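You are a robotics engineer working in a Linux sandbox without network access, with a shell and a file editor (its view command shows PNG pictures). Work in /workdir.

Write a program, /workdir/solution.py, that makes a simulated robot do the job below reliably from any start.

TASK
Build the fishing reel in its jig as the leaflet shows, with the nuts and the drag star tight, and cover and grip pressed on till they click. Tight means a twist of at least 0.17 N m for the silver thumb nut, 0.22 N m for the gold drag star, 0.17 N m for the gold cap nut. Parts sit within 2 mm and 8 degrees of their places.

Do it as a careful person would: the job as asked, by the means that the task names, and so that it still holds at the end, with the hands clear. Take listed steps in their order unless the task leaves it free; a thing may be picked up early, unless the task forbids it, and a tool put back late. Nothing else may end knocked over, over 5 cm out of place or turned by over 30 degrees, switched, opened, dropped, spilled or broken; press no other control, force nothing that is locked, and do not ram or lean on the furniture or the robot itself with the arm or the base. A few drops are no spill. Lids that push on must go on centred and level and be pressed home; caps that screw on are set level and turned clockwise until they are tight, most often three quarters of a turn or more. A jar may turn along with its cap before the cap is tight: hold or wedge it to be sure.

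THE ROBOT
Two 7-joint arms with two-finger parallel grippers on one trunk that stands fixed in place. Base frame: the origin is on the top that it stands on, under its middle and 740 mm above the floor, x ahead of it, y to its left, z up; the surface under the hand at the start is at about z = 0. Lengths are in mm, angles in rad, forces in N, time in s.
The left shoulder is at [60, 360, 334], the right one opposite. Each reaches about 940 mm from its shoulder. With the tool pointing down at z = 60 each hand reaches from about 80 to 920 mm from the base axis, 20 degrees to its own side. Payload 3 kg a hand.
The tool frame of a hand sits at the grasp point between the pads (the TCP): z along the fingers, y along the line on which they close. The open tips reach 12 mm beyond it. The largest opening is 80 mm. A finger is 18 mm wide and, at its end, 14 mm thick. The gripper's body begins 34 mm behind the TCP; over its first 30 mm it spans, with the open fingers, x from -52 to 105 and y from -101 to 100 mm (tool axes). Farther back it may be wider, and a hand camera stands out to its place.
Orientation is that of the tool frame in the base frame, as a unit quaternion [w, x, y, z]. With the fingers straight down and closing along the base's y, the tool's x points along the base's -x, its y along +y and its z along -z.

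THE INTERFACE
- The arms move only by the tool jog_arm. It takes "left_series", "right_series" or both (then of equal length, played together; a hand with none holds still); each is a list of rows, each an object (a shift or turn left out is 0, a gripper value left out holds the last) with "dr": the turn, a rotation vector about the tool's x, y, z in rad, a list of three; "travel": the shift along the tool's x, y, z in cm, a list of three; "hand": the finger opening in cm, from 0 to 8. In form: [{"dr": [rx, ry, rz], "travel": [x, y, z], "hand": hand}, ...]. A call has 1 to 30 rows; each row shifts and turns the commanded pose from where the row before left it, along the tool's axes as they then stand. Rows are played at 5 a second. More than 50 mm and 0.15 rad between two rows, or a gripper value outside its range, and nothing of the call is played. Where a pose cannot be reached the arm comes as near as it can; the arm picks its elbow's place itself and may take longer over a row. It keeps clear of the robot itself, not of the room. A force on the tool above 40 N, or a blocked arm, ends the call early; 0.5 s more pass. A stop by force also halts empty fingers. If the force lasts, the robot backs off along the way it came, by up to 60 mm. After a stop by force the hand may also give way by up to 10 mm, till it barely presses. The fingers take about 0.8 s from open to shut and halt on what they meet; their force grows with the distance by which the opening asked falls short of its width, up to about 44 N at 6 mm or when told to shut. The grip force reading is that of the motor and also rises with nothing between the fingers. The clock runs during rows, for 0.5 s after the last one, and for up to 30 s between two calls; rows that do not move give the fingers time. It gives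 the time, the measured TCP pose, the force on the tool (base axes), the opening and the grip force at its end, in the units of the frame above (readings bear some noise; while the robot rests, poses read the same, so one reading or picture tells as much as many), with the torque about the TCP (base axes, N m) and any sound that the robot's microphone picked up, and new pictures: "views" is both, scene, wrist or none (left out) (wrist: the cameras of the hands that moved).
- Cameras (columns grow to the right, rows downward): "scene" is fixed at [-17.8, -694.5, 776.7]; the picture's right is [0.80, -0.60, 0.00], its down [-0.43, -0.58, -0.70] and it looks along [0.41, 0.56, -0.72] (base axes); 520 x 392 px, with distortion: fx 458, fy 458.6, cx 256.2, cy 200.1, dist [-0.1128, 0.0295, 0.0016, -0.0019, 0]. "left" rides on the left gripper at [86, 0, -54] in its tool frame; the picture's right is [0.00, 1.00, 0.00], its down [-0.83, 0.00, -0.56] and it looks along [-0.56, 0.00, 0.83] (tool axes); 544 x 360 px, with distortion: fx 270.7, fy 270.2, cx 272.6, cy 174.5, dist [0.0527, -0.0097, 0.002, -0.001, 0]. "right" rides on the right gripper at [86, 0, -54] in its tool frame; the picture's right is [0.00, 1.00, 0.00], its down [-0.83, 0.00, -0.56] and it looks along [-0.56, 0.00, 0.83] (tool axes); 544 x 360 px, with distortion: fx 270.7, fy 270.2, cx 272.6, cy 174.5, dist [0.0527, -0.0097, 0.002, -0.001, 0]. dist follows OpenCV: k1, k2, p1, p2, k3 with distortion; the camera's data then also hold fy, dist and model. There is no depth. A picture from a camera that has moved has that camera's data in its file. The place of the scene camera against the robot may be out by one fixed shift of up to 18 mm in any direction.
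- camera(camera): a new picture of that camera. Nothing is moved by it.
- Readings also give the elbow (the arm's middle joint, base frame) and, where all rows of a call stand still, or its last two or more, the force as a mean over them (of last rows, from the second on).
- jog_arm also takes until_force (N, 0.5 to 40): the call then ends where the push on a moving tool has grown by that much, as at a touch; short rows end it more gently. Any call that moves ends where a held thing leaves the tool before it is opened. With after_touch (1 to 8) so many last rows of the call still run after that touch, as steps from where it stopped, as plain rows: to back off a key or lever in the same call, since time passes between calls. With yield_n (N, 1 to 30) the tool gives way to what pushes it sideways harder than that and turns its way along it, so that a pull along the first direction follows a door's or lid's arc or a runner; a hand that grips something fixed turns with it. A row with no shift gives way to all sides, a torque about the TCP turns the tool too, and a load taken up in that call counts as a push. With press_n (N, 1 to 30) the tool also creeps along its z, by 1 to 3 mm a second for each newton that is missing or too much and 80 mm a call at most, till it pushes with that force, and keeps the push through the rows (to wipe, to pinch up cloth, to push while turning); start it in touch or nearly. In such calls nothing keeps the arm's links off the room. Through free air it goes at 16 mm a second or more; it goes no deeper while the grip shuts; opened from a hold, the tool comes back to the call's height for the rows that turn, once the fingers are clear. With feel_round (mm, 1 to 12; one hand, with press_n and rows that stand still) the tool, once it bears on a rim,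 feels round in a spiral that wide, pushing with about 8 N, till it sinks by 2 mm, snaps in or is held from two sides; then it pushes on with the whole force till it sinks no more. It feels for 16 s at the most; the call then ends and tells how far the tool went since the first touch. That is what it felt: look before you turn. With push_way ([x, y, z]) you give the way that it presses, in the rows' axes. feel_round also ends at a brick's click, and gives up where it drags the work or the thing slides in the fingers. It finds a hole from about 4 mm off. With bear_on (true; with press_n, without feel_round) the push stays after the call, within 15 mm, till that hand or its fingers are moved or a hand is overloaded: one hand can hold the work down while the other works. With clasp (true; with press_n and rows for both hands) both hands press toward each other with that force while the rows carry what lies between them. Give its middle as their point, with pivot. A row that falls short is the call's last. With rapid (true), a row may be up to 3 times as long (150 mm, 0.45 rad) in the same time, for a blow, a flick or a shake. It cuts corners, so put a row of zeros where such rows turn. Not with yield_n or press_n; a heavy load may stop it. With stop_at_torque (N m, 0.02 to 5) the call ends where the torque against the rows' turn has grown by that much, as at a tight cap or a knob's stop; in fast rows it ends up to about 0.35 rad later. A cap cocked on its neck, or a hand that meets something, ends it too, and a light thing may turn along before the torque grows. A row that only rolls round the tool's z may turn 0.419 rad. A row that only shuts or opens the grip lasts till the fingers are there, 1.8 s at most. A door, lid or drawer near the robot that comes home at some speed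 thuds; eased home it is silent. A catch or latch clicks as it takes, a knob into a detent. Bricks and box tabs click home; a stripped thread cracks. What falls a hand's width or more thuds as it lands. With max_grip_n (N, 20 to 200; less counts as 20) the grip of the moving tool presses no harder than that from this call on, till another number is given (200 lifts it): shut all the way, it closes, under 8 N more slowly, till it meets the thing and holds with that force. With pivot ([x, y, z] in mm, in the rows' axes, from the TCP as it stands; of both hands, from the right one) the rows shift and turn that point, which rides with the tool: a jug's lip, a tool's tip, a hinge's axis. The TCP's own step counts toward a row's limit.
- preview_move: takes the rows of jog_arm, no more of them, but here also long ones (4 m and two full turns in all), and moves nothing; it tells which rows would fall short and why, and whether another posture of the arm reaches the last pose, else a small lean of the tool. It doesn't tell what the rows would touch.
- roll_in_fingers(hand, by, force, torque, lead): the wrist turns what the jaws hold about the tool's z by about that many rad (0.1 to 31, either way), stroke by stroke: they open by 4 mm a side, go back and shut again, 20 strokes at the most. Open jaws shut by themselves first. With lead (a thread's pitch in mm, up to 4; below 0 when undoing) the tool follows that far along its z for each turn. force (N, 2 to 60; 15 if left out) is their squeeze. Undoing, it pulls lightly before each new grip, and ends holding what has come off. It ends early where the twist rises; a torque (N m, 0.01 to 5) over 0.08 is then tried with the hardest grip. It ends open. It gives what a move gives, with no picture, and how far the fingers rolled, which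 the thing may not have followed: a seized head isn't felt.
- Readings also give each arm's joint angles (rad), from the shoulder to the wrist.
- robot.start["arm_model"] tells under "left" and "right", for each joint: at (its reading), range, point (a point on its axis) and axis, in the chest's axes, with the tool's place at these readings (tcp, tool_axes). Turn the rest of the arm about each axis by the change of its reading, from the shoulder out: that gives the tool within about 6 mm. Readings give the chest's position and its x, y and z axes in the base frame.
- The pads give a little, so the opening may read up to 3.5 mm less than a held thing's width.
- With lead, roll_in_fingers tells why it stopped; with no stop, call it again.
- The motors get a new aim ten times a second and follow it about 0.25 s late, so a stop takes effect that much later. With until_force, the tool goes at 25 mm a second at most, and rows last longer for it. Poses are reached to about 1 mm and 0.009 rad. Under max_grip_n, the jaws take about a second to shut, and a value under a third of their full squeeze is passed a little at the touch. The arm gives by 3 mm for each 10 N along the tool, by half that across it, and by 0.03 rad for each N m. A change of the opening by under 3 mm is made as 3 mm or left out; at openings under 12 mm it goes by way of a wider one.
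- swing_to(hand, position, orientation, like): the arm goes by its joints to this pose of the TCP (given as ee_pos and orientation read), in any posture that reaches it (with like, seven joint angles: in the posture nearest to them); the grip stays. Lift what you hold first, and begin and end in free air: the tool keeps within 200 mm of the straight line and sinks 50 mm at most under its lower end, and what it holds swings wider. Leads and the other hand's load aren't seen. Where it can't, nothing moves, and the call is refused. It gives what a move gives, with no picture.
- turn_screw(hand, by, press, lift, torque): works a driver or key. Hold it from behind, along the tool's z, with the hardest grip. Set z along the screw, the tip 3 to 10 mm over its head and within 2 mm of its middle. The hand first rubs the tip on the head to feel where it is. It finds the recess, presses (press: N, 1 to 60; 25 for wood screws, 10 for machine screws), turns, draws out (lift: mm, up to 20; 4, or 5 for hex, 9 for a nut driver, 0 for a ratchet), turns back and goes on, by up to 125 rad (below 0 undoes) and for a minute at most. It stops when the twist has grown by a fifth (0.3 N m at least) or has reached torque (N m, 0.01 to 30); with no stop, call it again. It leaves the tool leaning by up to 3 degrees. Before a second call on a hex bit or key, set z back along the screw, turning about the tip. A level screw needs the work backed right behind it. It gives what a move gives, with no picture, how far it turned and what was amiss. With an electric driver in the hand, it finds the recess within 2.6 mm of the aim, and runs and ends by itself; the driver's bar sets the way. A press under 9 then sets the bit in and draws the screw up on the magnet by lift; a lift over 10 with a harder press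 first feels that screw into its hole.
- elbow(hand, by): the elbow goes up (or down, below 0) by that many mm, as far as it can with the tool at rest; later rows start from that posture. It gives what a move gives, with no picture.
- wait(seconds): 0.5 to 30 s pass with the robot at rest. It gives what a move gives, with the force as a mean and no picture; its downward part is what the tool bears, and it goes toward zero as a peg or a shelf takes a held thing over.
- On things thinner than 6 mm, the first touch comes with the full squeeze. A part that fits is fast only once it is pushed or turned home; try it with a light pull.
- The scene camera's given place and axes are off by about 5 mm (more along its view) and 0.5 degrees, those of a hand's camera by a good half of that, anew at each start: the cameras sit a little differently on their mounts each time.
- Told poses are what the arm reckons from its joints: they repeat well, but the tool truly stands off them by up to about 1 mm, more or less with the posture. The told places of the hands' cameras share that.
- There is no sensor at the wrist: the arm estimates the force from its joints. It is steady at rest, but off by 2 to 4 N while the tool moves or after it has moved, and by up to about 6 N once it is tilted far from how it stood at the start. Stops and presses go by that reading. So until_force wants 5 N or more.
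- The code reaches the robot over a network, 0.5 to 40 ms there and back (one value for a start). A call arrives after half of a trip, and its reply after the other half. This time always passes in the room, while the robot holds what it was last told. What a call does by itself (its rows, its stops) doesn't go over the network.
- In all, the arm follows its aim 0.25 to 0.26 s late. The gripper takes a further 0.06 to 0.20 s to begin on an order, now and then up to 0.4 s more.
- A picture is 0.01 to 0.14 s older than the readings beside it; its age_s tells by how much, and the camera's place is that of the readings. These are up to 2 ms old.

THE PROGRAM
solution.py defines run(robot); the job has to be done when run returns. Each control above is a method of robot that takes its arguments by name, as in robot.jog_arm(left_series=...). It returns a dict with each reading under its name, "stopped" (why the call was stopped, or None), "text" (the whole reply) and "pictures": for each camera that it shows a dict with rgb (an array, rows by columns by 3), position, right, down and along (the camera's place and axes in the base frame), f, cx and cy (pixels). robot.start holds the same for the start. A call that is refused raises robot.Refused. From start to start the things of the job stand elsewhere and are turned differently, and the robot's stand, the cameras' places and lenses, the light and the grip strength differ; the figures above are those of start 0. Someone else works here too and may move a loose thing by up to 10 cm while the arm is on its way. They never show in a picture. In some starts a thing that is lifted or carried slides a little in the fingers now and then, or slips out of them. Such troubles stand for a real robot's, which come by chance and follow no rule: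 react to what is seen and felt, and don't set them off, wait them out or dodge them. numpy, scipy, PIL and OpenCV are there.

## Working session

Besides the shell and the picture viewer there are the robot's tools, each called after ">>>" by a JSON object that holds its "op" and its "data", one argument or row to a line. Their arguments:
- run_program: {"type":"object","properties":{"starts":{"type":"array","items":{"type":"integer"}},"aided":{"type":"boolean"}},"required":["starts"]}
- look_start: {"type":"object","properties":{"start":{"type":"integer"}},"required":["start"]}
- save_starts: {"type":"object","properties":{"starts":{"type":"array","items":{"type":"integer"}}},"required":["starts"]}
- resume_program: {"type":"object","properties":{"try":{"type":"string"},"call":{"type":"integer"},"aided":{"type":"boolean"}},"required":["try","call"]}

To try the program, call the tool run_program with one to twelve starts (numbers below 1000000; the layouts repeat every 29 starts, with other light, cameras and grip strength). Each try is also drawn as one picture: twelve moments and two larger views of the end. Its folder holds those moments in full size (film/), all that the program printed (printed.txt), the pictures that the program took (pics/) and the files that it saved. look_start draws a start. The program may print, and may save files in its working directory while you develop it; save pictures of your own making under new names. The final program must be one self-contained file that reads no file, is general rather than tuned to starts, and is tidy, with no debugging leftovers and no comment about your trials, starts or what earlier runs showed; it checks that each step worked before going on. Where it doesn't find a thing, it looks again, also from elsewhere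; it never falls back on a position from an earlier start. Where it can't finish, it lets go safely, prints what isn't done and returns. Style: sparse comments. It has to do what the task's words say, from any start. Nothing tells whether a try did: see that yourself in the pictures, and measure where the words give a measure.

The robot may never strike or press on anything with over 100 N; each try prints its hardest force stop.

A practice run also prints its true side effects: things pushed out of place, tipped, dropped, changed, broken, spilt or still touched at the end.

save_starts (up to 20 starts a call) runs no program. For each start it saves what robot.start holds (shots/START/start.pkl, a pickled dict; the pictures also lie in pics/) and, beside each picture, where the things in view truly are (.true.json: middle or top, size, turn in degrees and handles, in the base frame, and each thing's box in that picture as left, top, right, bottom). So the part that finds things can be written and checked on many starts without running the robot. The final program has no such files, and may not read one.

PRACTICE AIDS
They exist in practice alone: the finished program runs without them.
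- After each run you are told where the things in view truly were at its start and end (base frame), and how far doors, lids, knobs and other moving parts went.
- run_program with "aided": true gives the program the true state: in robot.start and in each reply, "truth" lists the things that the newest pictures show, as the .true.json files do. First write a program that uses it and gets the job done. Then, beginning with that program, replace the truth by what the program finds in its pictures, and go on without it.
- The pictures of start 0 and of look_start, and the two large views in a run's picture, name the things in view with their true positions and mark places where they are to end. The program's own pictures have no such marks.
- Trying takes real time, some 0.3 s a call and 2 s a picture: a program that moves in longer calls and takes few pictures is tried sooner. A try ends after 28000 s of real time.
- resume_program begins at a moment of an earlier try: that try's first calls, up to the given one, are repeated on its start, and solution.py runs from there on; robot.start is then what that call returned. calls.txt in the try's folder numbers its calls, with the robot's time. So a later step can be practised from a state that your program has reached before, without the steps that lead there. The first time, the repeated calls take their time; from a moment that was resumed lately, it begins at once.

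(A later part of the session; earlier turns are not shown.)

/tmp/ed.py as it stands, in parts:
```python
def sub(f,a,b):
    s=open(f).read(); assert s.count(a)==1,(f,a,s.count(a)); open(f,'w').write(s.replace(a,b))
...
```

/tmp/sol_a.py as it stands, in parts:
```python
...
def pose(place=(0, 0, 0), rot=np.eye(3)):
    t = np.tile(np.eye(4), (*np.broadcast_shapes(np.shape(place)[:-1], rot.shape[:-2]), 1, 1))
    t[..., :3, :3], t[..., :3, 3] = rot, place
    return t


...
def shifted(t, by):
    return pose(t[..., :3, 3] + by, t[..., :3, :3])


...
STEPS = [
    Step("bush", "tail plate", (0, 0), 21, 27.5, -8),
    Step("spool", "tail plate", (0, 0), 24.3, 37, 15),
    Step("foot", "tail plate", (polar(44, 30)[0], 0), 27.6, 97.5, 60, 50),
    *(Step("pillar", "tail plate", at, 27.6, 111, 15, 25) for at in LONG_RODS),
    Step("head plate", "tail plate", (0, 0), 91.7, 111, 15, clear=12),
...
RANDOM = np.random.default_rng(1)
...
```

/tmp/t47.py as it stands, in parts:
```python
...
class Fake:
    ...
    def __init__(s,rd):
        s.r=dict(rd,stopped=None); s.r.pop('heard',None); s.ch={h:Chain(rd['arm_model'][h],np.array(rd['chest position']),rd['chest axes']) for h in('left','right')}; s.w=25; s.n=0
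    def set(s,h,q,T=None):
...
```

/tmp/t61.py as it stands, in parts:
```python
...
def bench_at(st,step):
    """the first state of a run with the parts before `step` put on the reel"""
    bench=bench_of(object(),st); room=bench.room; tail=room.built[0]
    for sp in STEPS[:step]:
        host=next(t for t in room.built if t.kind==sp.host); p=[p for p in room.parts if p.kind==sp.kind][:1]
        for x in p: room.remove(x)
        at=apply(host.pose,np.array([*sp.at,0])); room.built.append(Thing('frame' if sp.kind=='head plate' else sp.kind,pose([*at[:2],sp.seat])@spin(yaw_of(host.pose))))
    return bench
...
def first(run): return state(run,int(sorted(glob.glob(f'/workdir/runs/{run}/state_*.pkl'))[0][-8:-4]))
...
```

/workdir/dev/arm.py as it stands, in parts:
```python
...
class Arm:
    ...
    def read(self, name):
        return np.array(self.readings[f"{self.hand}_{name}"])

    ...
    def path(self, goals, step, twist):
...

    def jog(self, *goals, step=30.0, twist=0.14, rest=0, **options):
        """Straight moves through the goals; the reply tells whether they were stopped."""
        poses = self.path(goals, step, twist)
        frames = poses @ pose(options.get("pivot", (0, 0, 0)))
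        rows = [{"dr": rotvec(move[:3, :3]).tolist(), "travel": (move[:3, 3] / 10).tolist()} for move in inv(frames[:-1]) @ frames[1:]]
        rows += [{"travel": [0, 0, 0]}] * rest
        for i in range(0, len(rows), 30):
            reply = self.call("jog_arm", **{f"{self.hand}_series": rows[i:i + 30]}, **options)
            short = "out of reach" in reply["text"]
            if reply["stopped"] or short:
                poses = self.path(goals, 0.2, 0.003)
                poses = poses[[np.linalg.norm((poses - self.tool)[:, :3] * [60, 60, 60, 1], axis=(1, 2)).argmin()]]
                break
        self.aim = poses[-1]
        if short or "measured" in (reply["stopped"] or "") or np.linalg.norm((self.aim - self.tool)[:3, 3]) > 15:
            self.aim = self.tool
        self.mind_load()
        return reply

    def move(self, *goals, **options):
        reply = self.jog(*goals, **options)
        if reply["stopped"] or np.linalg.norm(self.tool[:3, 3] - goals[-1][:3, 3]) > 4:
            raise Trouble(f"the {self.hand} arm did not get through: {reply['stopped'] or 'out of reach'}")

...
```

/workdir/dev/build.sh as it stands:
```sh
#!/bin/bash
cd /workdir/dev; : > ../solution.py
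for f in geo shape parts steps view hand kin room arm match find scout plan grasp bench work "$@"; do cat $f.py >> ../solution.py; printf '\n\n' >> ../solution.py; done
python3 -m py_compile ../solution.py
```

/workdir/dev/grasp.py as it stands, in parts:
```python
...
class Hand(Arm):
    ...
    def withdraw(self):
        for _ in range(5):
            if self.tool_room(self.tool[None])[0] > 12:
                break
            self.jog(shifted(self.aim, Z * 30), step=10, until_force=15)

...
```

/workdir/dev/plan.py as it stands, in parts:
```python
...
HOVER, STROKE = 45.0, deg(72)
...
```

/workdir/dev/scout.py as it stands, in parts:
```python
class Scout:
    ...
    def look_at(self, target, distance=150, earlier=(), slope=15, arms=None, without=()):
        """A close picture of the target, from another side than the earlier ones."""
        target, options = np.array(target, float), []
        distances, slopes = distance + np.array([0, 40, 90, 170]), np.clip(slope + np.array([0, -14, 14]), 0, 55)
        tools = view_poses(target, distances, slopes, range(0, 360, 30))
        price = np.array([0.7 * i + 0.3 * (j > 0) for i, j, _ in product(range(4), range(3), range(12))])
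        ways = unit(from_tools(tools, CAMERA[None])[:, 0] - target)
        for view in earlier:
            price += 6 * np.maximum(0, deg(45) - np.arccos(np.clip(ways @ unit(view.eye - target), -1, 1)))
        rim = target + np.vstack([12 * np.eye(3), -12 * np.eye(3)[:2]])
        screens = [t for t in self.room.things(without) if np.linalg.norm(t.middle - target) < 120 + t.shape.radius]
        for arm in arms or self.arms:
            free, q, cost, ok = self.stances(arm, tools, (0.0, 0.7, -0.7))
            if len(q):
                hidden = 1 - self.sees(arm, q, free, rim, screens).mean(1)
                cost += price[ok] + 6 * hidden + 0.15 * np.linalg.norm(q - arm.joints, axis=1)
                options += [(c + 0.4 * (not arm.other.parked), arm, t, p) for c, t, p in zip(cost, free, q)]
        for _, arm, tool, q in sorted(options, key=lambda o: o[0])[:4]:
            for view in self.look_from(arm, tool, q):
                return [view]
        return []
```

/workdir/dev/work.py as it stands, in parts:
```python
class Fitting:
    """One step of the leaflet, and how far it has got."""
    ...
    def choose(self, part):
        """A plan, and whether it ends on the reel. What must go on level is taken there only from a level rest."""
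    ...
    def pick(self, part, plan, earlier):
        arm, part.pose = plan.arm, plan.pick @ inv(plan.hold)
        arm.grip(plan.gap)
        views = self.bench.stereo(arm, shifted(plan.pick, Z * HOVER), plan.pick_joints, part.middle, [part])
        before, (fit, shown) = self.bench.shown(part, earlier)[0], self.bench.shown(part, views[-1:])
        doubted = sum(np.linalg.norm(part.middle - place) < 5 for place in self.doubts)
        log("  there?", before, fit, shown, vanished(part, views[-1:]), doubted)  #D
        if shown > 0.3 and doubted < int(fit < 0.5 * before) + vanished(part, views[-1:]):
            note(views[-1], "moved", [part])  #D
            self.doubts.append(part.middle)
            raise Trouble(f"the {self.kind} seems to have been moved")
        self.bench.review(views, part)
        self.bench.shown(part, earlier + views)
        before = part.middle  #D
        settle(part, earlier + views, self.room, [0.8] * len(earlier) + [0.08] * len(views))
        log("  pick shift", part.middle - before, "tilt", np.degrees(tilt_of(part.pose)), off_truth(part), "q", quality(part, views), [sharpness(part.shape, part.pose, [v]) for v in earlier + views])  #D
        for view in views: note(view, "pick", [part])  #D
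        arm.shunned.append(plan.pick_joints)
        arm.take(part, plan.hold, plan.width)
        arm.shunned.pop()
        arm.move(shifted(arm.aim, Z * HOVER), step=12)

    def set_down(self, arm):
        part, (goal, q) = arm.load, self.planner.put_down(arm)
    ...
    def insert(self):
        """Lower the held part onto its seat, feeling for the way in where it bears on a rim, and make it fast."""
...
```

```bash
cd /workdir; python3 dev/show.py 032_start39 131 132 136 137; awk '$1>=1024 && $1<=1068' runs/032_start30/trace.txt | cut -c1-220; grep -h '^\[.*mat ' runs/032_start30/log.txt; cat /tmp/t61.py | head -50; cat dev/load.py
```

```text
1025 1626.0 right jog_arm {'right_series': 1, 'max_grip_n': '20'} -> (548.80 -293.40 103.40) q (0.13 0.26 -0.00 2.43 0.22 0.45 -1.64) F (-1.40 1.50 0.40) gap 65.9  
1026 1627.1 right swing_to {'position': '(548.67 -293.08 153.07)', 'like': '(0.15 0.14 -0.02 2.43 0.18 0.57 -1.60)'} -> (548.80 -293.40 153.10) q (0.14 0.14 -0.01 2.43 0.18 0.57 -1.60) F (-1.20 0.90 -2.40) gap 65.9  
1027 1629.4 right swing_to {'position': '(465.60 -195.74 149.59)', 'like': '(0.38 0.01 0.00 2.61 -0.00 0.52 -0.45)'} -> (465.40 -195.30 149.40) q (0.34 0.01 0.05 2.61 0.00 0.52 -0.45) F (0.40 0.50 0.80) gap 65.9  
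1028 1630.3 right swing_to {'position': '(465.60 -195.74 99.59)', 'like': '(0.38 0.16 0.00 2.61 -0.00 0.38 -0.45)'} -> (465.60 -195.60 99.50) q (0.34 0.16 0.05 2.61 -0.02 0.38 -0.44) F (0.40 1.70 -0.60) gap 65.9  
1030 1640.9 left wait {'seconds': '1.00'} -> (320.10 360.40 660.60) q (0.01 -0.70 -0.01 1.83 -0.00 2.01 0.01) F (-0.30 0.60 1.50) gap 23.6  
1031 1642.4 right wait {'seconds': '1.00'} -> (465.50 -195.60 99.80) q (0.33 0.16 0.05 2.61 -0.02 0.38 -0.44) F (0.40 1.50 -0.60) gap 65.9  
1032 1644.1 right swing_to {'position': '(466.14 -195.99 149.41)', 'like': '(0.33 0.02 0.06 2.61 0.00 0.52 -0.45)'} -> (465.70 -196.20 149.90) q (0.33 0.01 0.06 2.61 0.00 0.52 -0.45) F (-0.20 1.20 -1.10) gap 65.9  
1033 1645.3 right swing_to {'position': '(490.93 -278.61 157.61)', 'like': '(0.19 0.04 0.00 2.50 -0.07 0.73 -0.27)'} -> (491.20 -279.10 157.60) q (0.24 0.04 -0.04 2.50 -0.07 0.73 -0.27) F (0.80 3.10 -0.70) gap 65.9  
1034 1646.5 right swing_to {'position': '(540.06 -269.33 107.61)', 'like': '(0.19 0.28 0.00 2.34 -0.08 0.66 -0.27)'} -> (540.10 -269.50 107.50) q (0.23 0.28 -0.04 2.34 -0.06 0.66 -0.28) F (-1.10 1.20 -0.10) gap 65.9  
1036 1649.1 right swing_to {'position': '(490.69 -278.40 237.37)', 'like': '(0.24 -0.12 -0.04 2.45 -0.06 0.95 -0.28)'} -> (490.70 -278.60 237.70) q (0.23 -0.12 -0.03 2.45 -0.06 0.95 -0.28) F (0.80 1.80 -1.30) gap 65.9  
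1037 1650.8 right swing_to {'position': '(390.00 -330.00 380.00)', 'like': '(0.09 -0.72 0.00 2.60 -0.00 1.26 0.09)'} -> (389.80 -330.50 379.80) q (0.09 -0.72 0.00 2.60 0.00 1.26 0.09) F (-0.90 2.70 -1.40) gap 65.9  
1038 1653.6 right swing_to {'position': '(508.77 -362.82 237.01)', 'like': '(-0.25 -0.21 0.30 2.61 -0.32 0.62 -1.49)'} -> (508.80 -362.50 237.40) q (-0.22 -0.21 0.26 2.61 -0.33 0.62 -1.49) F (-2.50 0.20 0.70) gap 65.9  
1039 1656.4 right swing_to {'position': '(530.74 -274.71 106.58)', 'like': '(-0.59 0.30 0.60 2.61 -0.63 -0.02 -3.07)'} -> (530.70 -275.10 106.20) q (-0.62 0.31 0.61 2.60 -0.72 -0.01 -3.00) F (-0.60 1.40 -0.20) gap 65.9  
1041 1659.3 right jog_arm {'right_series': 1, 'max_grip_n': '20'} -> (530.70 -275.00 106.20) q (-0.62 0.31 0.61 2.60 -0.72 -0.01 -3.00) F (-0.50 1.40 -0.30) gap 65.9  
1042 1662.0 right swing_to {'position': '(522.08 -315.89 232.04)', 'like': '(-0.56 -0.19 0.70 2.57 -0.10 0.59 -1.95)'} -> (522.30 -315.50 231.40) q (-0.50 -0.18 0.64 2.57 -0.13 0.59 -1.93) F (0.60 0.40 -0.90) gap 65.9  
1043 1664.2 right swing_to {'position': '(420.05 -214.40 329.57)', 'like': '(-0.49 -0.70 0.79 2.54 0.52 1.19 -0.90)'} -> (420.30 -214.50 329.10) q (-0.51 -0.71 0.80 2.54 0.53 1.19 -0.91) F (0.80 0.40 -0.30) gap 65.9  
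1044 1665.7 right swing_to {'position': '(469.81 -265.65 207.71)', 'like': '(-0.58 -0.20 0.87 2.56 -0.04 0.82 -0.47)'} -> (469.80 -265.50 207.50) q (-0.58 -0.20 0.87 2.56 -0.04 0.82 -0.47) F (0.30 0.50 -0.60) gap 65.9  
1045 1667.2 right swing_to {'position': '(466.40 -195.64 99.57)', 'like': '(-0.67 0.31 0.96 2.57 -0.60 0.46 -0.04)'} -> (466.40 -195.70 99.80) q (-0.64 0.29 0.93 2.57 -0.56 0.46 -0.07) F (-2.00 0.00 0.30) gap 65.9  
1047 1668.8 right swing_to {'position': '(466.32 -195.21 149.81)', 'like': '(-0.95 0.07 1.32 2.60 -0.14 0.53 -0.37)'} -> (466.40 -195.30 149.80) q (-0.92 0.06 1.28 2.60 -0.13 0.53 -0.38) F (0.20 -0.60 0.60) gap 65.9  
1048 1670.3 right swing_to {'position': '(541.40 -270.64 289.57)', 'like': '(-1.00 -0.30 1.14 2.32 0.33 0.98 -0.92)'} -> (541.30 -270.50 289.90) q (-0.99 -0.30 1.13 2.32 0.33 0.98 -0.92) F (-0.30 1.40 -1.00) gap 65.9  
1049 1671.7 right swing_to {'position': '(567.89 -307.72 206.35)', 'like': '(-0.82 0.11 0.93 2.34 -0.22 0.74 -0.52)'} -> (567.50 -307.50 206.40) q (-0.85 0.11 0.96 2.34 -0.22 0.73 -0.52) F (-1.50 1.30 -1.00) gap 65.9  
1050 1673.2 right swing_to {'position': '(541.40 -270.64 59.57)', 'like': '(-0.64 0.52 0.72 2.37 -0.77 0.49 -0.13)'} -> (541.10 -270.40 59.20) q (-0.63 0.52 0.72 2.37 -0.77 0.49 -0.13) F (-1.10 1.00 1.50) gap 65.9  
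1052 1675.3 right jog_arm {'right_series': 2, 'until_force': '12'} -> (541.00 -270.60 26.00) q (-0.55 0.60 0.61 2.33 -0.86 0.44 -0.07) F (-0.70 2.00 0.80) gap 65.9  
1053 1676.7 right jog_arm {'right_series': 4, 'until_force': '8'} -> (540.70 -270.40 14.30) q (-0.52 0.63 0.58 2.32 -0.89 0.42 -0.04) F (-1.30 1.40 1.10) gap 65.9  
1054 1678.2 right jog_arm {'right_series': 1, 'max_grip_n': '20'} -> (540.70 -270.40 14.30) q (-0.52 0.63 0.58 2.32 -0.89 0.42 -0.04) F (-1.30 1.30 1.30) gap 50.9  
1056 1679.7 right jog_arm {'right_series': 4} -> (541.10 -271.00 58.80) q (-0.62 0.52 0.70 2.37 -0.75 0.48 -0.14) F (-0.40 0.50 -1.70) gap 50.9  
1057 1711.2 left wait {'seconds': '1.00'} -> (320.10 360.30 660.60) q (0.01 -0.70 -0.01 1.83 -0.00 2.01 0.01) F (0.80 0.90 0.40) gap 23.6  
1058 1712.7 right wait {'seconds': '1.00'} -> (541.30 -270.80 58.70) q (-0.61 0.52 0.70 2.37 -0.75 0.48 -0.14) F (-0.50 0.60 -1.60) gap 50.9  
1059 1714.4 right jog_arm {'right_series': 3, 'until_force': '15'} -> (541.20 -271.00 89.10) q (-0.69 0.44 0.80 2.40 -0.65 0.52 -0.22) F (1.00 3.00 -1.80) gap 50.9  
1060 1716.2 right jog_arm {'right_series': 3, 'until_force': '15'} -> (540.90 -270.50 119.80) q (-0.79 0.37 0.92 2.41 -0.55 0.57 -0.28) F (0.30 1.80 -3.00) gap 50.9  
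1061 1719.1 right swing_to {'position': '(540.67 -269.89 249.43)', 'like': '(-1.05 -0.19 1.22 2.37 0.24 0.85 -0.85)'} -> (540.90 -269.80 249.40) q (-1.08 -0.20 1.25 2.37 0.26 0.85 -0.87) F (0.80 2.00 -1.00) gap 50.9  
1062 1720.9 right swing_to {'position': '(534.75 -119.98 270.62)', 'like': '(-0.37 -0.01 0.81 2.27 0.16 0.81 -0.76)'} -> (535.10 -119.50 270.50) q (-0.47 -0.01 0.91 2.27 0.16 0.81 -0.76) F (-0.80 1.00 -0.50) gap 50.9  
1063 1722.7 right swing_to {'position': '(482.29 17.10 232.81)', 'like': '(0.30 0.16 0.41 2.17 0.08 0.77 -0.68)'} -> (482.10 17.20 232.80) q (0.29 0.16 0.42 2.17 0.08 0.77 -0.68) F (-0.80 -0.20 0.10) gap 50.9  
1064 1724.6 right swing_to {'position': '(389.97 130.91 169.24)', 'like': '(0.98 0.34 0.00 2.06 0.00 0.74 -0.59)'} -> (390.10 130.40 169.20) q (0.99 0.34 -0.01 2.06 0.01 0.73 -0.59) F (1.10 2.50 -0.90) gap 50.9  
1065 1725.7 right swing_to {'position': '(389.97 130.91 39.24)', 'like': '(0.98 0.61 0.00 2.04 0.00 0.49 -0.59)'} -> (389.80 131.00 39.50) q (0.97 0.61 0.01 2.04 -0.01 0.48 -0.58) F (0.60 1.30 -1.00) gap 50.9  
1067 1727.2 right jog_arm {'right_series': 2, 'until_force': '12'} -> (389.90 130.60 24.30) q (0.97 0.65 0.01 2.03 -0.01 0.46 -0.58) F (0.30 0.20 -0.60) gap 50.9  
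1068 1729.3 right jog_arm {'right_series': 6, 'until_force': '6'} -> (390.40 131.40 14.40) q (0.97 0.67 0.01 2.02 -0.01 0.45 -0.58) F (0.10 1.10 -0.80) gap 50.9  stopped in row 6 (right hand): the force on the tool chang
[89] mat ((0.00 -596.41) (696.21 597.59)) jig (285.21 0.59) missing () /workdir/runs/032_start30
# planner on the true hard poses of the dev layouts and on random placements
import os,sys,json; os.makedirs('/tmp/dry',exist_ok=True); os.chdir('/tmp/dry')
exec(open('/workdir/solution.py').read())
def state(run,call): return pickle.load(open(f'/workdir/runs/{run}/state_{call:04d}.pkl','rb'))
def bench_at(st,step):
    """the first state of a run with the parts before `step` put on the reel"""
    bench=bench_of(object(),st); room=bench.room; tail=room.built[0]
    for sp in STEPS[:step]:
        host=next(t for t in room.built if t.kind==sp.host); p=[p for p in room.parts if p.kind==sp.kind][:1]
        for x in p: room.remove(x)
        at=apply(host.pose,np.array([*sp.at,0])); room.built.append(Thing('frame' if sp.kind=='head plate' else sp.kind,pose([*at[:2],sp.seat])@spin(yaw_of(host.pose))))
    return bench
def chain(bench,step,part,rng,verbose=False):
    f=Fitting(STEPS[step],bench); out=[]
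    for i in range(5):
        t0=time.process_time()
        try: plan,direct=f.choose(part)
        except Trouble as e: out.append('FAIL'); return False,out
        out.append(f"{'direct' if direct else 'rest'} c{plan.cost:.1f} {plan.arm.hand[0]} t{np.degrees(tilt_of(plan.goal)):.0f} lean{np.degrees(np.arcsin(plan.pick[2,0])):.0f} cpu{time.process_time()-t0:.0f}")
        if direct: return True,out
        arm=plan.arm; part.pose=plan.pick@inv(plan.hold); bench.room.remove(part); arm.load,arm.load_pose=part,inv(plan.hold)
        rd=arm.readings; rd[arm.hand+'_finger_gap']=plan.width; rd[arm.hand+'_ee_pos']=plan.pick[:3,3]; rd[arm.hand+'_orientation']=Rotation.from_matrix(plan.pick[:3,:3]).as_quat(scalar_first=True); rd[arm.hand+'_joint angles']=plan.pick_joints
        try: goal,q=f.planner.put_down(arm)
        except Trouble: out.append('NOPLACE'); arm.load=None; bench.room.parts.append(part); return False,out
        arm.load=None; bench.room.parts.append(part); f.regrasps+=1
        out[-1]+=f" -> t{np.degrees(tilt_of(goal)):.0f}"
        down=max(downs_of(part),key=lambda d:max(-(goal@tw)[2,:3]@d for tw in twins(part.kind,2 if part.kind not in SPINS else None)))
        tw=max(twins(part.kind,2 if part.kind not in SPINS else None),key=lambda tw:-(goal@tw)[2,:3]@down); goal=goal@tw
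        c=apply(goal,part.shape.middle); P=pose(c,align(goal[:3,:3]@down,-Z))@pose(-c)@goal
        P[2,3]+=bench.room.floor(c)-apply(P,part.shape.corners)[:,2].min(); part.pose=P
    return False,out
def first(run): return state(run,int(sorted(glob.glob(f'/workdir/runs/{run}/state_*.pkl'))[0][-8:-4]))
def drop(bench,part,down,rng,xy=None):
    room=bench.room; jy=room.jig.pose[1,3]; jx=room.jig.pose[0,3]; others=room.points([part]); T=cKDTree(others)
    for _ in range(999):
        P=spin(rng.uniform(0,7))@pose(rot=align(down,-Z)); c=np.array([jx+rng.uniform(-235,305),jy+rng.uniform(-520,520),0]) if xy is None else np.array([*xy,0.])
        P=shifted(P,c-apply(P,part.shape.middle)*[1,1,0]); C=apply(P,part.shape.corners); h=np.r_[room.floor(C,1),room.floor(C,-1)]
        if np.ptp(h) or h[0]>10: continue
        P[2,3]+=h[0]-C[:,2].min(); pts=apply(P,part.shape.shell); pts=pts[pts[:,2]>h[0]+4] if (pts[:,2]>h[0]+4).any() else pts+4*Z
        o=others[others[:,2]>h[0]+1]
        if xy is None and cKDTree(o[:,:2]).query(pts[:,:2])[0].min()<12: continue
        if any(np.linalg.norm((c-a.chain.point[0])[:2])<130 for a in bench.arms) and xy is None: continue
        if xy is None and (np.linalg.norm(c[:2])<110 or apply(inv(room.leaflet.pose),c)[0]>-20 and abs(apply(inv(room.leaflet.pose),c)[2])<230): continue
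        if xy is None:
            L=apply(inv(room.leaflet.pose),c); left=part.kind in('bush','spool','foot','head plate','nut','pillar')
            if not(-80<c[1]<570 if left else -480<c[1]<200) or L[0]>-25-part.shape.radius*0.6 and abs(L[2])<250+part.shape.radius: continue
        part.pose=P; return
    raise RuntimeError
if __name__=='__main__':
    rng=np.random.default_rng(int(os.environ.get('SEED',0)))
# dev: build Views from recorded shots
import pickle,sys,time,glob,os,json
for f in 'geo shape parts steps view hand kin room arm match find scout plan'.split(): exec(open(f'/workdir/dev/{f}.py').read())
sys.path.insert(0,'/workdir/dev'); from mos import mosaic
NAMES={'brass spool bush':'bush','green braid spool':'spool','reel foot':'foot','frame pillar':'pillar','reel head plate':'head plate','steel pinion':'pinion','brass main gear':'gear','black drag washer':'black washer','steel drag washer':'steel washer','flanged drag sleeve':'sleeve','crank arm':'crank','silver thumb nut':'nut','black gear cover':'cover','gold drag star':'star','gold cap nut':'cap','black crank grip':'grip'}
RUNS=['010_start8','010_start14']+[f'011_start{k}' for k in (0,4,5,8,9,11,12,16,17,18)]
def load(run,tags=None):
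    k=int(run.split('start')[1]); S=pickle.load(open(f'/workdir/runs/{run}/shots.pkl','rb')); st=pickle.load(open(f'/workdir/shots/{k}/start.pkl','rb'))
    ch={h:Chain(st['arm_model'][h],np.array(st['chest position']),st['chest axes']) for h in('left','right')}
    M={h:np.eye(4) for h in ch}; V=[]
    for n,s in enumerate(S):
        if tags and s['tag'] not in tags: continue
        h=s['cam']; v=View(s,h,s['tools'][h],s['gaps'][h],M[h],white_of(st['pictures'][h])); v.s=s; v.tag=s['tag']; v.n=n
        for c in finger_clouds(v.gap): v.cover(v.bare,apply(v.tool,c),4)
        for g in ch:
            _,b,r=link_balls(ch[g],ch[g].solve(s['tools'][g],swivel=0.)[0])
            for p,q in list(zip(b[0],r))[:15]: v.cover(v.bare,p+q*OUTLOOKS[::5],4)
        V.append(v)
    return V,M
def draw(v,things,im=None,sc=1,col=(255,0,255)):
    if im is None: im=cv2.resize(v.s['rgb'],None,fx=sc,fy=sc,interpolation=cv2.INTER_CUBIC)
    for t in things:
        i=t.shape.seen_edges(apply(inv(t.pose),v.eye))[0]; P=apply(t.pose,t.shape.point[i]); P=P[apply(inv(v.frame),P)[:,2]>5]
        for x,y in np.round((v.project(P)+.5)*sc-.5).astype(int):
            if 0<=x<im.shape[1] and 0<=y<im.shape[0]: im[y,x]=col
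    return im
def scene(run,tags):
    V,M=load(run,tags); c=pickle.load(open(f'/workdir/runs/{run}/cal.pkl','rb'))
    for h in M: M[h][:]=c['M'][h]
    room=Room(); st=pickle.load(open(f'/workdir/shots/{run.split("start")[1]}/start.pkl','rb')); room.arms=[Arm(None,st,h,room) for h in('left','right')]; room.arms[0].other,room.arms[1].other=room.arms[::-1]; room.jig=Thing('jig',c['jig']); room.leaflet=Thing('leaflet',c['lf']); room.boards=[Thing(k,p) for k,p in zip(('left board','right board'),c['B'])]
    y=c['jig'][1,3]; room.mat=np.array([[0,y-600],[700,y+600]])
    for v in V:
        for a,b in (((700,-900),(700,y+600)),((-200,y+600),(700,y+600)),((-200,y-600),(700,y-600))):
            for p,q in zip(np.linspace(a,b,12)[:-1],np.linspace(a,b,12)[1:]):
                o=np.array([0,-400,0.]) if a[1]==y-600 and b[1]==a[1] else Z*280
                v.cover(v.bare,np.array([[*p,0],[*q,0],[*p,0]+o,[*q,0]+o]),1)
    return V,room
def truth_of(V): return list({(t['name'],tuple(t['centre'])):t for v in V for t in v.s['truth'] or [] if t['name'] in NAMES}.values())
```

View /tmp/m.png

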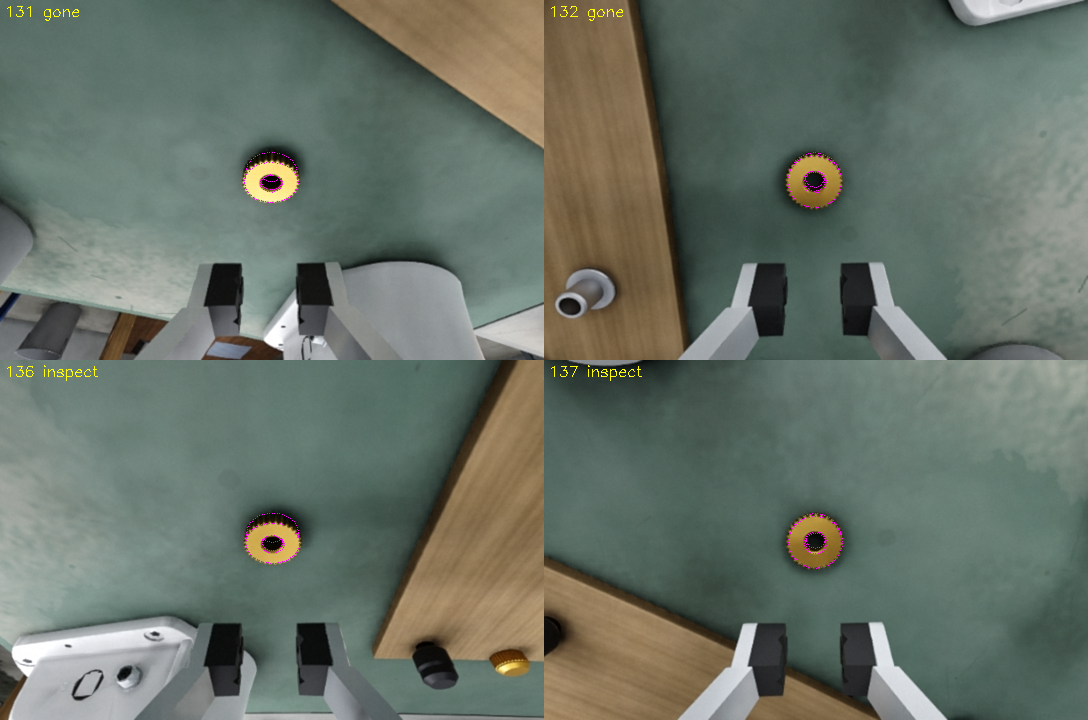

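```bash
cd /workdir/dev; cat > /tmp/e3.py <<'EOF'
import sys; sys.path.insert(0,'/tmp')
from ed import *
sub('arm.py','twist=0.14, rest=0, **options','twist=0.14, **options')
sub('arm.py','''        rows += [{"travel": [0, 0, 0]}] * rest
''','')
sub('scout.py','price = np.array([0.7 * i + 0.3 * (j > 0) for i, j, _ in product(range(4), range(3), range(12))])','price = np.array([0.7 * i + 0.3 * (j > 0) + 0.25 * RANDOM.random() for i, j, _ in product(range(4), range(3), range(12))])')
sub('work.py','''        arm.move(shifted(arm.aim, Z * HOVER), step=12)
''','''        arm.move(shifted(arm.aim, Z * HOVER), step=12)
        arm.withdraw()
''')
EOF
python3 /tmp/e3.py; ./build.sh devlib devrun; sed -i "s/s.r=dict(rd,stopped=None)/s.r=dict(rd,stopped=None,text='')/" /tmp/t47.py; python3 /tmp/t47.py 2>&1 | cut -c1-170 | grep -v 'stroke\|held\|lower' | head -20; cat > /tmp/t80.py <<'EOF'
src=open('/tmp/t61.py').read(); __name__='x'; exec(src)
rng=np.random.default_rng(0)
for run in ('032_start30','032_start35','028_start37','028_start38','028_start43'):
  for step in (6,7,15,17):
    b=bench_at(first(run),step); p=next(p for p in b.room.parts if p.kind==STEPS[step].kind); out=[]
    for a in b.arms:
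        f=Fitting(STEPS[step],b); f.planner.arms=[a]; p.pose=pose([420,b.room.jig.pose[1,3],0]); b.room.parts=[p]
        try: pl,d=f.choose(p); out.append(f'{a.hand} {d} c{pl.cost:.1f} q7 {pl.place_joints[6]:.2f}')
        except Trouble: out.append('FAIL')
    print(run,step,out,flush=True)
EOF
python3 /tmp/t80.py
```

```text
nut 0.5206851531955118 True False
star 2.748113850908323 False False
grip 1.0593751986133533 False False
cover 6.356725365172313 False False
[11]   gap 25.00 25 0.00 (0.00 -0.00 -0.00) (1.00 1.10 -0.40)
[17]   host frame (0.01 -0.03 -0.04) (0.04 -0.01 -0.05) (0.24 0.21 0.20 0.16 0.17) yaw -0.58 <2.8 -1.9 34.0 y-96.0 t4>
[20]   inserted (0.00 0.00 6.50) drop 0.00 inside 7.80
[20]   screw (0.00 88.00) 6.50 (1.09 0.12 0.00 2.55 -0.00 0.47 -0.99)
[161]   host frame (-0.02 0.20 0.01) (0.00 -0.00 -0.05) (0.25 0.24 0.25 0.24 0.24) yaw -0.63 <2.9 -2.1 34.0 y-96.0 t4>
[161]   check (0.00 4.50 6.00 7.50) (0.00 0.00 0.00 0.00) 0 (0.00 0.00 0.00) true <-50.6 83.4 -101.7 y-68.0 t0>
[167]   gap 25.00 25 0.00 (0.00 0.00 0.00) (1.00 1.10 -0.40)
[169]   inserted (-0.00 -0.00 6.50) drop 0.00 inside 7.80
[169]   screw (0.00 88.00) 6.50 (1.09 0.12 0.00 2.55 -0.00 0.47 -0.99)
None ['cover']
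[1074]   host frame (0.01 -0.09 0.04) (0.01 0.02 -0.20) (0.24 0.21 0.21 0.17 0.17) yaw -2.47 <0.3 -0.4 -0.2 y-93.0 t0>
[1074]   check (0.04 5.96 7.60 10.47) (0.25 0.22 0.23 0.24) 0 (-0.11 0.13 0.04) true <159.0 -7.2 -101.2 y-144.0 t0>
[1080]   host frame (-0.03 -0.08 0.03) (0.03 -0.04 0.00) (0.24 0.21 0.21 0.17 0.17) yaw -2.47 <0.4 -0.3 -0.3 y-93.0 t0>
[1080]   check (0.02 4.46 6.00 3.07 10.43) (0.25 0.27 0.25 0.26 0.20) 0 (-0.19 0.06 0.02) true <159.1 -7.0 -101.2 y-144.0 t0>

032_start30 6 ['left False c0.6 q7 -2.00', 'right True c0.8 q7 -1.00']
032_start30 7 ['left True c0.8 q7 0.56', 'right False c0.8 q7 -2.47']
032_start30 15 ['left True c0.9 q7 1.04', 'right True c0.9 q7 -0.84']
032_start30 17 ['left True c2.2 q7 1.06', 'right True c2.2 q7 0.20']
032_start35 6 ['left False c0.6 q7 -3.09', 'right True c1.1 q7 -0.92']
032_start35 7 ['left True c1.2 q7 0.44', 'right False c1.3 q7 -0.17']
032_start35 15 ['left True c2.2 q7 1.92', 'right True c1.3 q7 -0.75']
032_start35 17 ['left True c3.5 q7 1.92', 'right True c2.4 q7 0.11']
028_start37 6 ['left False c0.5 q7 -1.61', 'right True c1.0 q7 -0.96']
028_start37 7 ['left True c0.8 q7 0.51', 'right False c0.7 q7 -2.39']
028_start37 15 ['left True c1.1 q7 -0.05', 'right True c1.1 q7 -0.79']
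028_start37 17 ['left True c2.5 q7 1.82', 'right True c2.2 q7 0.25']
028_start38 6 ['left False c0.6 q7 1.31', 'right True c1.0 q7 -0.96']
028_start38 7 ['left True c0.8 q7 0.51', 'right False c1.1 q7 -1.21']
028_start38 15 ['left True c1.0 q7 -0.05', 'right True c1.1 q7 -0.79']
028_start38 17 ['left True c2.5 q7 1.83', 'right True c2.2 q7 0.24']
028_start43 6 ['left False c0.6 q7 -1.86', 'right True c1.1 q7 -0.92']
028_start43 7 ['left True c1.2 q7 0.43', 'right False c1.1 q7 -0.69']
028_start43 15 ['left True c2.2 q7 1.92', 'right True c1.3 q7 -0.75']
028_start43 17 ['left True c3.5 q7 1.91', 'right True c2.4 q7 0.12']
```

>>> {"op": "run_program", "data": {
  "starts": [41,42,44,46,47,72,74],
  "aided": true
}}

```text
start 41: the program ran to its end; ended at 2331 s after 1401 calls; force stops 0; side effects: none; picture: runs/034_start41/film.png
truly, at the start (base frame, mm): brass spool bush middle [263.0, 451.0, 18.0], turned 128.0 degrees; green braid spool middle [291.0, 555.0, 47.0], turned 72.0 degrees; reel foot middle [165.0, 238.0, 13.0], turned 91.0 degrees; frame pillar middle [283.0, 360.0, 42.0], turned -90.0 degrees; frame pillar middle [283.0, 305.0, 42.0], turned -90.0 degrees; reel head plate middle [400.0, 267.0, 48.0], turned -90.0 degrees; steel pinion middle [142.0, -249.0, 6.0], turned 165.0 degrees; brass main gear middle [552.0, -254.0, 5.0], turned 145.0 degrees; black drag washer middle [361.0, -73.0, 19.0], turned -91.0 degrees; steel drag washer middle [359.0, -143.0, 20.0], turned -91.0 degrees; black drag washer middle [358.0, -213.0, 19.0], turned -91.0 degrees; flanged drag sleeve middle [218.0, -243.0, 9.0], turned -114.0 degrees; crank arm middle [372.0, -174.0, 25.0], turned 68.0 degrees; silver thumb nut middle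 [228.0, 247.0, 7.0], turned 37.0 degrees; silver thumb nut middle [436.0, 74.0, 7.0], turned -177.0 degrees; black gear cover middle [377.0, 2.0, 13.0], turned -90.0 degrees
truly, at the end (base frame, mm): green braid spool middle [285.0, 101.0, 70.0], turned 62.0 degrees; reel foot middle [329.0, 99.0, 60.0], turned 87.0 degrees; frame pillar middle [268.0, 61.0, 60.0], turned 170.0 degrees; frame pillar middle [272.0, 143.0, 60.0], turned 168.0 degrees; reel head plate middle [285.0, 101.0, 129.0], turned -93.0 degrees; flanged drag sleeve middle [260.0, 102.0, 128.0], turned -154.0 degrees; crank arm middle [283.0, 101.0, 166.0], turned -95.0 degrees; silver thumb nut middle [272.0, 143.0, 109.0], turned -40.0 degrees; silver thumb nut middle [268.0, 61.0, 109.0], turned -81.0 degrees; black gear cover middle [267.0, 102.0, 114.0], turned -93.0 degrees; gold drag star middle [259.0, 101.0, 143.0], turned -125.0 degrees; gold cap nut middle [260.0, 102.0, 166.0], turned -17.0 degrees; black crank grip middle [321.0, 97.0, 175.0], turned 97.0 degrees
end at step 19

start 42: the program ran to its end; ended at 3454 s after 2031 calls; force stops 0; side effects: none; picture: runs/034_start42/film.png
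truly, at the start (base frame, mm): brass spool bush middle [416.0, 466.0, 18.0], turned 173.0 degrees; green braid spool middle [135.0, 467.0, 46.0], turned -31.0 degrees; reel foot middle [117.0, 208.0, 13.0], turned -163.0 degrees; frame pillar middle [239.0, 364.0, 42.0], turned -90.0 degrees; frame pillar middle [239.0, 309.0, 42.0], turned -90.0 degrees; reel head plate middle [363.0, 77.0, 38.0], turned 87.0 degrees; steel pinion middle [321.0, -390.0, 6.0], turned -150.0 degrees; brass main gear middle [267.0, -380.0, 5.0], turned 79.0 degrees; black drag washer middle [300.0, -40.0, 19.0], turned -90.0 degrees; steel drag washer middle [300.0, -110.0, 20.0], turned -90.0 degrees; black drag washer middle [300.0, -180.0, 19.0], turned -90.0 degrees; flanged drag sleeve middle [411.0, -280.0, 19.0], turned 26.0 degrees; crank arm middle [220.0, 10.0, 15.0], turned 98.0 degrees; silver thumb nut middle [457.0, 358.0, 7.0], turned 28.0 degrees; silver thumb nut middle [191.0, 390.0, 9.0], turned 86.0 degrees; black gear cover middle [370.0, -45.0, 23.0], turned -90.0 degrees
truly, at the end (base frame, mm): green braid spool middle [235.0, 101.0, 70.0], turned -78.0 degrees; reel foot middle [279.0, 98.0, 60.0], turned -93.0 degrees; frame pillar middle [222.0, 143.0, 60.0], turned -136.0 degrees; reel head plate middle [235.0, 101.0, 129.0], turned -93.0 degrees; flanged drag sleeve middle [210.0, 102.0, 128.0], turned -69.0 degrees; crank arm middle [233.0, 100.0, 166.0], turned -95.0 degrees; silver thumb nut middle [222.0, 143.0, 109.0], turned 159.0 degrees; silver thumb nut middle [218.0, 60.0, 109.0], turned -153.0 degrees; black gear cover middle [217.0, 102.0, 114.0], turned -93.0 degrees; gold drag star middle [209.0, 104.0, 143.0], turned 96.0 degrees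; gold cap nut middle [210.0, 102.0, 166.0], turned 58.0 degrees; black crank grip middle [271.0, 97.0, 175.0], turned -140.0 degrees
end at step 19

start 44: the program ran to its end; ended at 1627 s after 668 calls; force stops 0; side effects: none; picture: runs/034_start44/film.png
truly, at the start (base frame, mm): brass spool bush middle [306.0, 230.0, 18.0], turned -24.0 degrees; green braid spool middle [369.0, 457.0, 47.0], turned -140.0 degrees; reel foot middle [282.0, 458.0, 13.0], turned -25.0 degrees; frame pillar middle [228.0, 271.0, 42.0], turned -94.0 degrees; frame pillar middle [224.0, 216.0, 42.0], turned -94.0 degrees; reel head plate middle [303.0, 128.0, 48.0], turned -8.0 degrees; steel pinion middle [451.0, 7.0, 6.0], turned 74.0 degrees; brass main gear middle [325.0, -476.0, 5.0], turned -4.0 degrees; black drag washer middle [350.0, -140.0, 19.0], turned -90.0 degrees; steel drag washer middle [350.0, -210.0, 20.0], turned -90.0 degrees; black drag washer middle [350.0, -280.0, 19.0], turned -90.0 degrees; flanged drag sleeve middle [237.0, -357.0, 15.0], turned 42.0 degrees; crank arm middle [503.0, -278.0, 15.0], turned -39.0 degrees; silver thumb nut middle [388.0, 247.0, 17.0], turned 105.0 degrees; silver thumb nut middle [495.0, 380.0, 7.0], turned -83.0 degrees; black gear cover middle [150.0, 1.0, 13.0], turned 46.0 degrees
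truly, at the end (base frame, mm): brass spool bush middle [420.0, 90.0, 8.0], turned -78.0 degrees; green braid spool middle [369.0, 457.0, 47.0], turned -140.0 degrees; reel foot middle [282.0, 458.0, 13.0], turned -25.0 degrees; frame pillar middle [228.0, 271.0, 42.0], turned -94.0 degrees; frame pillar middle [224.0, 216.0, 42.0], turned -94.0 degrees; reel head plate middle [303.0, 128.0, 48.0], turned -8.0 degrees; steel pinion middle [451.0, 7.0, 6.0], turned 74.0 degrees; brass main gear middle [325.0, -476.0, 5.0], turned -4.0 degrees; black drag washer middle [350.0, -140.0, 19.0], turned -90.0 degrees; steel drag washer middle [350.0, -210.0, 20.0], turned -90.0 degrees; black drag washer middle [350.0, -280.0, 19.0], turned -90.0 degrees; flanged drag sleeve middle [237.0, -357.0, 15.0], turned 42.0 degrees; crank arm middle [503.0, -278.0, 15.0], turned -39.0 degrees; silver thumb nut middle [388.0, 247.0, 17.0], turned 105.0 degrees; silver thumb nut middle [495.0, 380.0, 7.0], turned -83.0 degrees; black gear cover middle [150.0, 1.0, 13.0], turned 46.0 degrees
end at step 0

start 46: the program ran to its end; ended at 2630 s after 1627 calls; force stops 0; side effects: none; picture: runs/034_start46/film.png
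truly, at the start (base frame, mm): brass spool bush middle [404.0, -55.0, 8.0], turned 42.0 degrees; green braid spool middle [485.0, 303.0, 47.0], turned -25.0 degrees; reel foot middle [255.0, 152.0, 23.0], turned 37.0 degrees; frame pillar middle [275.0, 250.0, 42.0], turned -87.0 degrees; frame pillar middle [278.0, 195.0, 42.0], turned -87.0 degrees; reel head plate middle [397.0, 164.0, 48.0], turned -87.0 degrees; steel pinion middle [464.0, -321.0, 6.0], turned -176.0 degrees; brass main gear middle [145.0, 50.0, 5.0], turned 46.0 degrees; black drag washer middle [286.0, -150.0, 19.0], turned -84.0 degrees; steel drag washer middle [293.0, -220.0, 20.0], turned -84.0 degrees; black drag washer middle [301.0, -289.0, 19.0], turned -84.0 degrees; flanged drag sleeve middle [236.0, -402.0, 19.0], turned 48.0 degrees; crank arm middle [258.0, -308.0, 25.0], turned 81.0 degrees; silver thumb nut middle [390.0, 338.0, 17.0], turned 40.0 degrees; silver thumb nut middle [181.0, 140.0, 7.0], turned 33.0 degrees; black gear cover middle [416.0, 0.0, 13.0], turned -89.0 degrees
truly, at the end (base frame, mm): green braid spool middle [285.0, 0.0, 70.0], turned 145.0 degrees; reel foot middle [329.0, -2.0, 60.0], turned 87.0 degrees; frame pillar middle [272.0, 43.0, 60.0], turned -151.0 degrees; frame pillar middle [268.0, -40.0, 60.0], turned -108.0 degrees; reel head plate middle [285.0, 1.0, 129.0], turned -93.0 degrees; crank arm middle [283.0, 0.0, 166.0], turned -96.0 degrees; silver thumb nut middle [268.0, -40.0, 109.0], turned -84.0 degrees; silver thumb nut middle [272.0, 43.0, 109.0], turned 62.0 degrees; black gear cover middle [267.0, 2.0, 114.0], turned -93.0 degrees; gold drag star middle [259.0, 4.0, 143.0], turned 119.0 degrees; gold cap nut middle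 [260.0, 2.0, 166.0], turned 16.0 degrees; black crank grip middle [321.0, -4.0, 175.0], turned 63.0 degrees
end at step 19

start 47: the program ran to its end; ended at 2504 s after 1516 calls; force stops 0; side effects: none; picture: runs/034_start47/film.png
truly, at the start (base frame, mm): brass spool bush middle [377.0, 15.0, 8.0], turned -49.0 degrees; green braid spool middle [200.0, 437.0, 46.0], turned -174.0 degrees; reel foot middle [144.0, 90.0, 13.0], turned -133.0 degrees; frame pillar middle [283.0, 310.0, 42.0], turned -90.0 degrees; frame pillar middle [283.0, 255.0, 42.0], turned -90.0 degrees; reel head plate middle [418.0, 136.0, 45.0], turned -177.0 degrees; steel pinion middle [211.0, -119.0, 6.0], turned -179.0 degrees; brass main gear middle [155.0, 25.0, 5.0], turned -172.0 degrees; black drag washer middle [350.0, -90.0, 19.0], turned -90.0 degrees; steel drag washer middle [350.0, -160.0, 20.0], turned -90.0 degrees; black drag washer middle [350.0, -230.0, 19.0], turned -90.0 degrees; flanged drag sleeve middle [188.0, -292.0, 9.0], turned -67.0 degrees; crank arm middle [285.0, -386.0, 23.0], turned 51.0 degrees; silver thumb nut middle [482.0, 367.0, 7.0], turned -153.0 degrees; silver thumb nut middle [223.0, 245.0, 7.0], turned 91.0 degrees; black gear cover middle [434.0, -159.0, 23.0], turned 75.0 degrees
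truly, at the end (base frame, mm): green braid spool middle [285.0, 51.0, 70.0], turned -153.0 degrees; reel foot middle [329.0, 48.0, 60.0], turned -93.0 degrees; frame pillar middle [268.0, 11.0, 60.0], turned 124.0 degrees; frame pillar middle [272.0, 93.0, 60.0], turned 27.0 degrees; reel head plate middle [284.0, 51.0, 129.0], turned -93.0 degrees; flanged drag sleeve middle [260.0, 53.0, 128.0], turned -105.0 degrees; crank arm middle [283.0, 50.0, 166.0], turned -95.0 degrees; silver thumb nut middle [272.0, 93.0, 109.0], turned -58.0 degrees; silver thumb nut middle [268.0, 11.0, 109.0], turned 27.0 degrees; black gear cover middle [267.0, 52.0, 114.0], turned -94.0 degrees; gold drag star middle [258.0, 54.0, 143.0], turned 135.0 degrees; gold cap nut middle [259.0, 53.0, 166.0], turned 15.0 degrees; black crank grip middle [321.0, 47.0, 175.0], turned 72.0 degrees
end at step 19

start 72: the program ran to its end; ended at 2405 s after 1464 calls; force stops 0; side effects: none; picture: runs/034_start72/film.png
truly, at the start (base frame, mm): brass spool bush middle [450.0, 37.0, 8.0], turned 26.0 degrees; reel foot middle [117.0, 181.0, 13.0], turned 95.0 degrees; frame pillar middle [268.0, 357.0, 42.0], turned -92.0 degrees; frame pillar middle [265.0, 302.0, 42.0], turned -92.0 degrees; reel head plate middle [381.0, 259.0, 48.0], turned -92.0 degrees; brass main gear middle [54.0, -234.0, 5.0], turned 129.0 degrees; black drag washer middle [355.0, -56.0, 19.0], turned -90.0 degrees; steel drag washer middle [355.0, -126.0, 20.0], turned -90.0 degrees; black drag washer middle [355.0, -196.0, 19.0], turned -90.0 degrees; flanged drag sleeve middle [414.0, -181.0, 19.0], turned 85.0 degrees; crank arm middle [358.0, -362.0, 15.0], turned -101.0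 degrees; silver thumb nut middle [326.0, 541.0, 7.0], turned 91.0 degrees; silver thumb nut middle [294.0, 190.0, 9.0], turned -39.0 degrees; black gear cover middle [427.0, 135.0, 13.0], turned 8.0 degrees; gold drag star middle [173.0, -101.0, 6.0], turned -136.0 degrees; gold cap nut middle [477.0, -315.0, 13.0], turned -64.0 degrees
truly, at the end (base frame, mm): green braid spool middle [285.0, 101.0, 70.0], turned 97.0 degrees; reel foot middle [329.0, 99.0, 60.0], turned 88.0 degrees; frame pillar middle [268.0, 60.0, 60.0], turned 57.0 degrees; reel head plate middle [285.0, 100.0, 129.0], turned -93.0 degrees; flanged drag sleeve middle [260.0, 102.0, 128.0], turned 163.0 degrees; crank arm middle [283.0, 100.0, 166.0], turned -95.0 degrees; silver thumb nut middle [268.0, 60.0, 109.0], turned -82.0 degrees; silver thumb nut middle [272.0, 143.0, 109.0], turned -126.0 degrees; black gear cover middle [267.0, 101.0, 114.0], turned -94.0 degrees; gold drag star middle [258.0, 103.0, 143.0], turned 155.0 degrees; gold cap nut middle [260.0, 102.0, 166.0], turned 59.0 degrees; black crank grip middle [321.0, 97.0, 175.0], turned -140.0 degrees
end at step 19

start 74: the program ran to its end; ended at 1889 s after 1232 calls; force stops 0; side effects: none; picture: runs/034_start74/film.png
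truly, at the start (base frame, mm): brass spool bush middle [402.0, 559.0, 8.0], turned 161.0 degrees; green braid spool middle [248.0, 227.0, 54.0], turned -179.0 degrees; frame pillar middle [283.0, 360.0, 42.0], turned -90.0 degrees; frame pillar middle [283.0, 305.0, 42.0], turned -90.0 degrees; reel head plate middle [400.0, 267.0, 48.0], turned -90.0 degrees; steel pinion middle [338.0, 182.0, 6.0], turned 102.0 degrees; brass main gear middle [433.0, -165.0, 15.0], turned -169.0 degrees; black drag washer middle [350.0, -40.0, 19.0], turned -90.0 degrees; steel drag washer middle [350.0, -110.0, 20.0], turned -90.0 degrees; black drag washer middle [350.0, -180.0, 19.0], turned -90.0 degrees; flanged drag sleeve middle [456.0, -48.0, 19.0], turned 1.0 degrees; crank arm middle [316.0, -44.0, 25.0], turned 45.0 degrees; silver thumb nut middle [184.0, 270.0, 7.0], turned 168.0 degrees; silver thumb nut middle [353.0, 542.0, 7.0], turned -84.0 degrees; black gear cover middle [337.0, -332.0, 21.0], turned -51.0 degrees; gold drag star middle [110.0, 13.0, 6.0], turned 85.0 degrees
truly, at the end (base frame, mm): brass spool bush middle [285.0, 99.0, 29.0], turned 82.0 degrees; green braid spool middle [94.0, -23.0, 35.0], turned -10.0 degrees; frame pillar middle [283.0, 360.0, 42.0], turned -90.0 degrees; frame pillar middle [283.0, 305.0, 42.0], turned -90.0 degrees; reel head plate middle [400.0, 267.0, 48.0], turned -90.0 degrees; steel pinion middle [338.0, 182.0, 6.0], turned 102.0 degrees; brass main gear middle [433.0, -165.0, 15.0], turned -169.0 degrees; black drag washer middle [350.0, -40.0, 19.0], turned -90.0 degrees; steel drag washer middle [350.0, -110.0, 20.0], turned -90.0 degrees; black drag washer middle [350.0, -180.0, 19.0], turned -90.0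 degrees; flanged drag sleeve middle [456.0, -48.0, 19.0], turned 1.0 degrees; crank arm middle [331.0, -46.0, 25.0], turned 35.0 degrees; silver thumb nut middle [182.0, 295.0, 7.0], turned 177.0 degrees; silver thumb nut middle [353.0, 542.0, 7.0], turned -84.0 degrees; black gear cover middle [336.0, -332.0, 21.0], turned -51.0 degrees; gold drag star middle [64.0, 26.0, 6.0], turned 90.0 degrees
end at step 1
```

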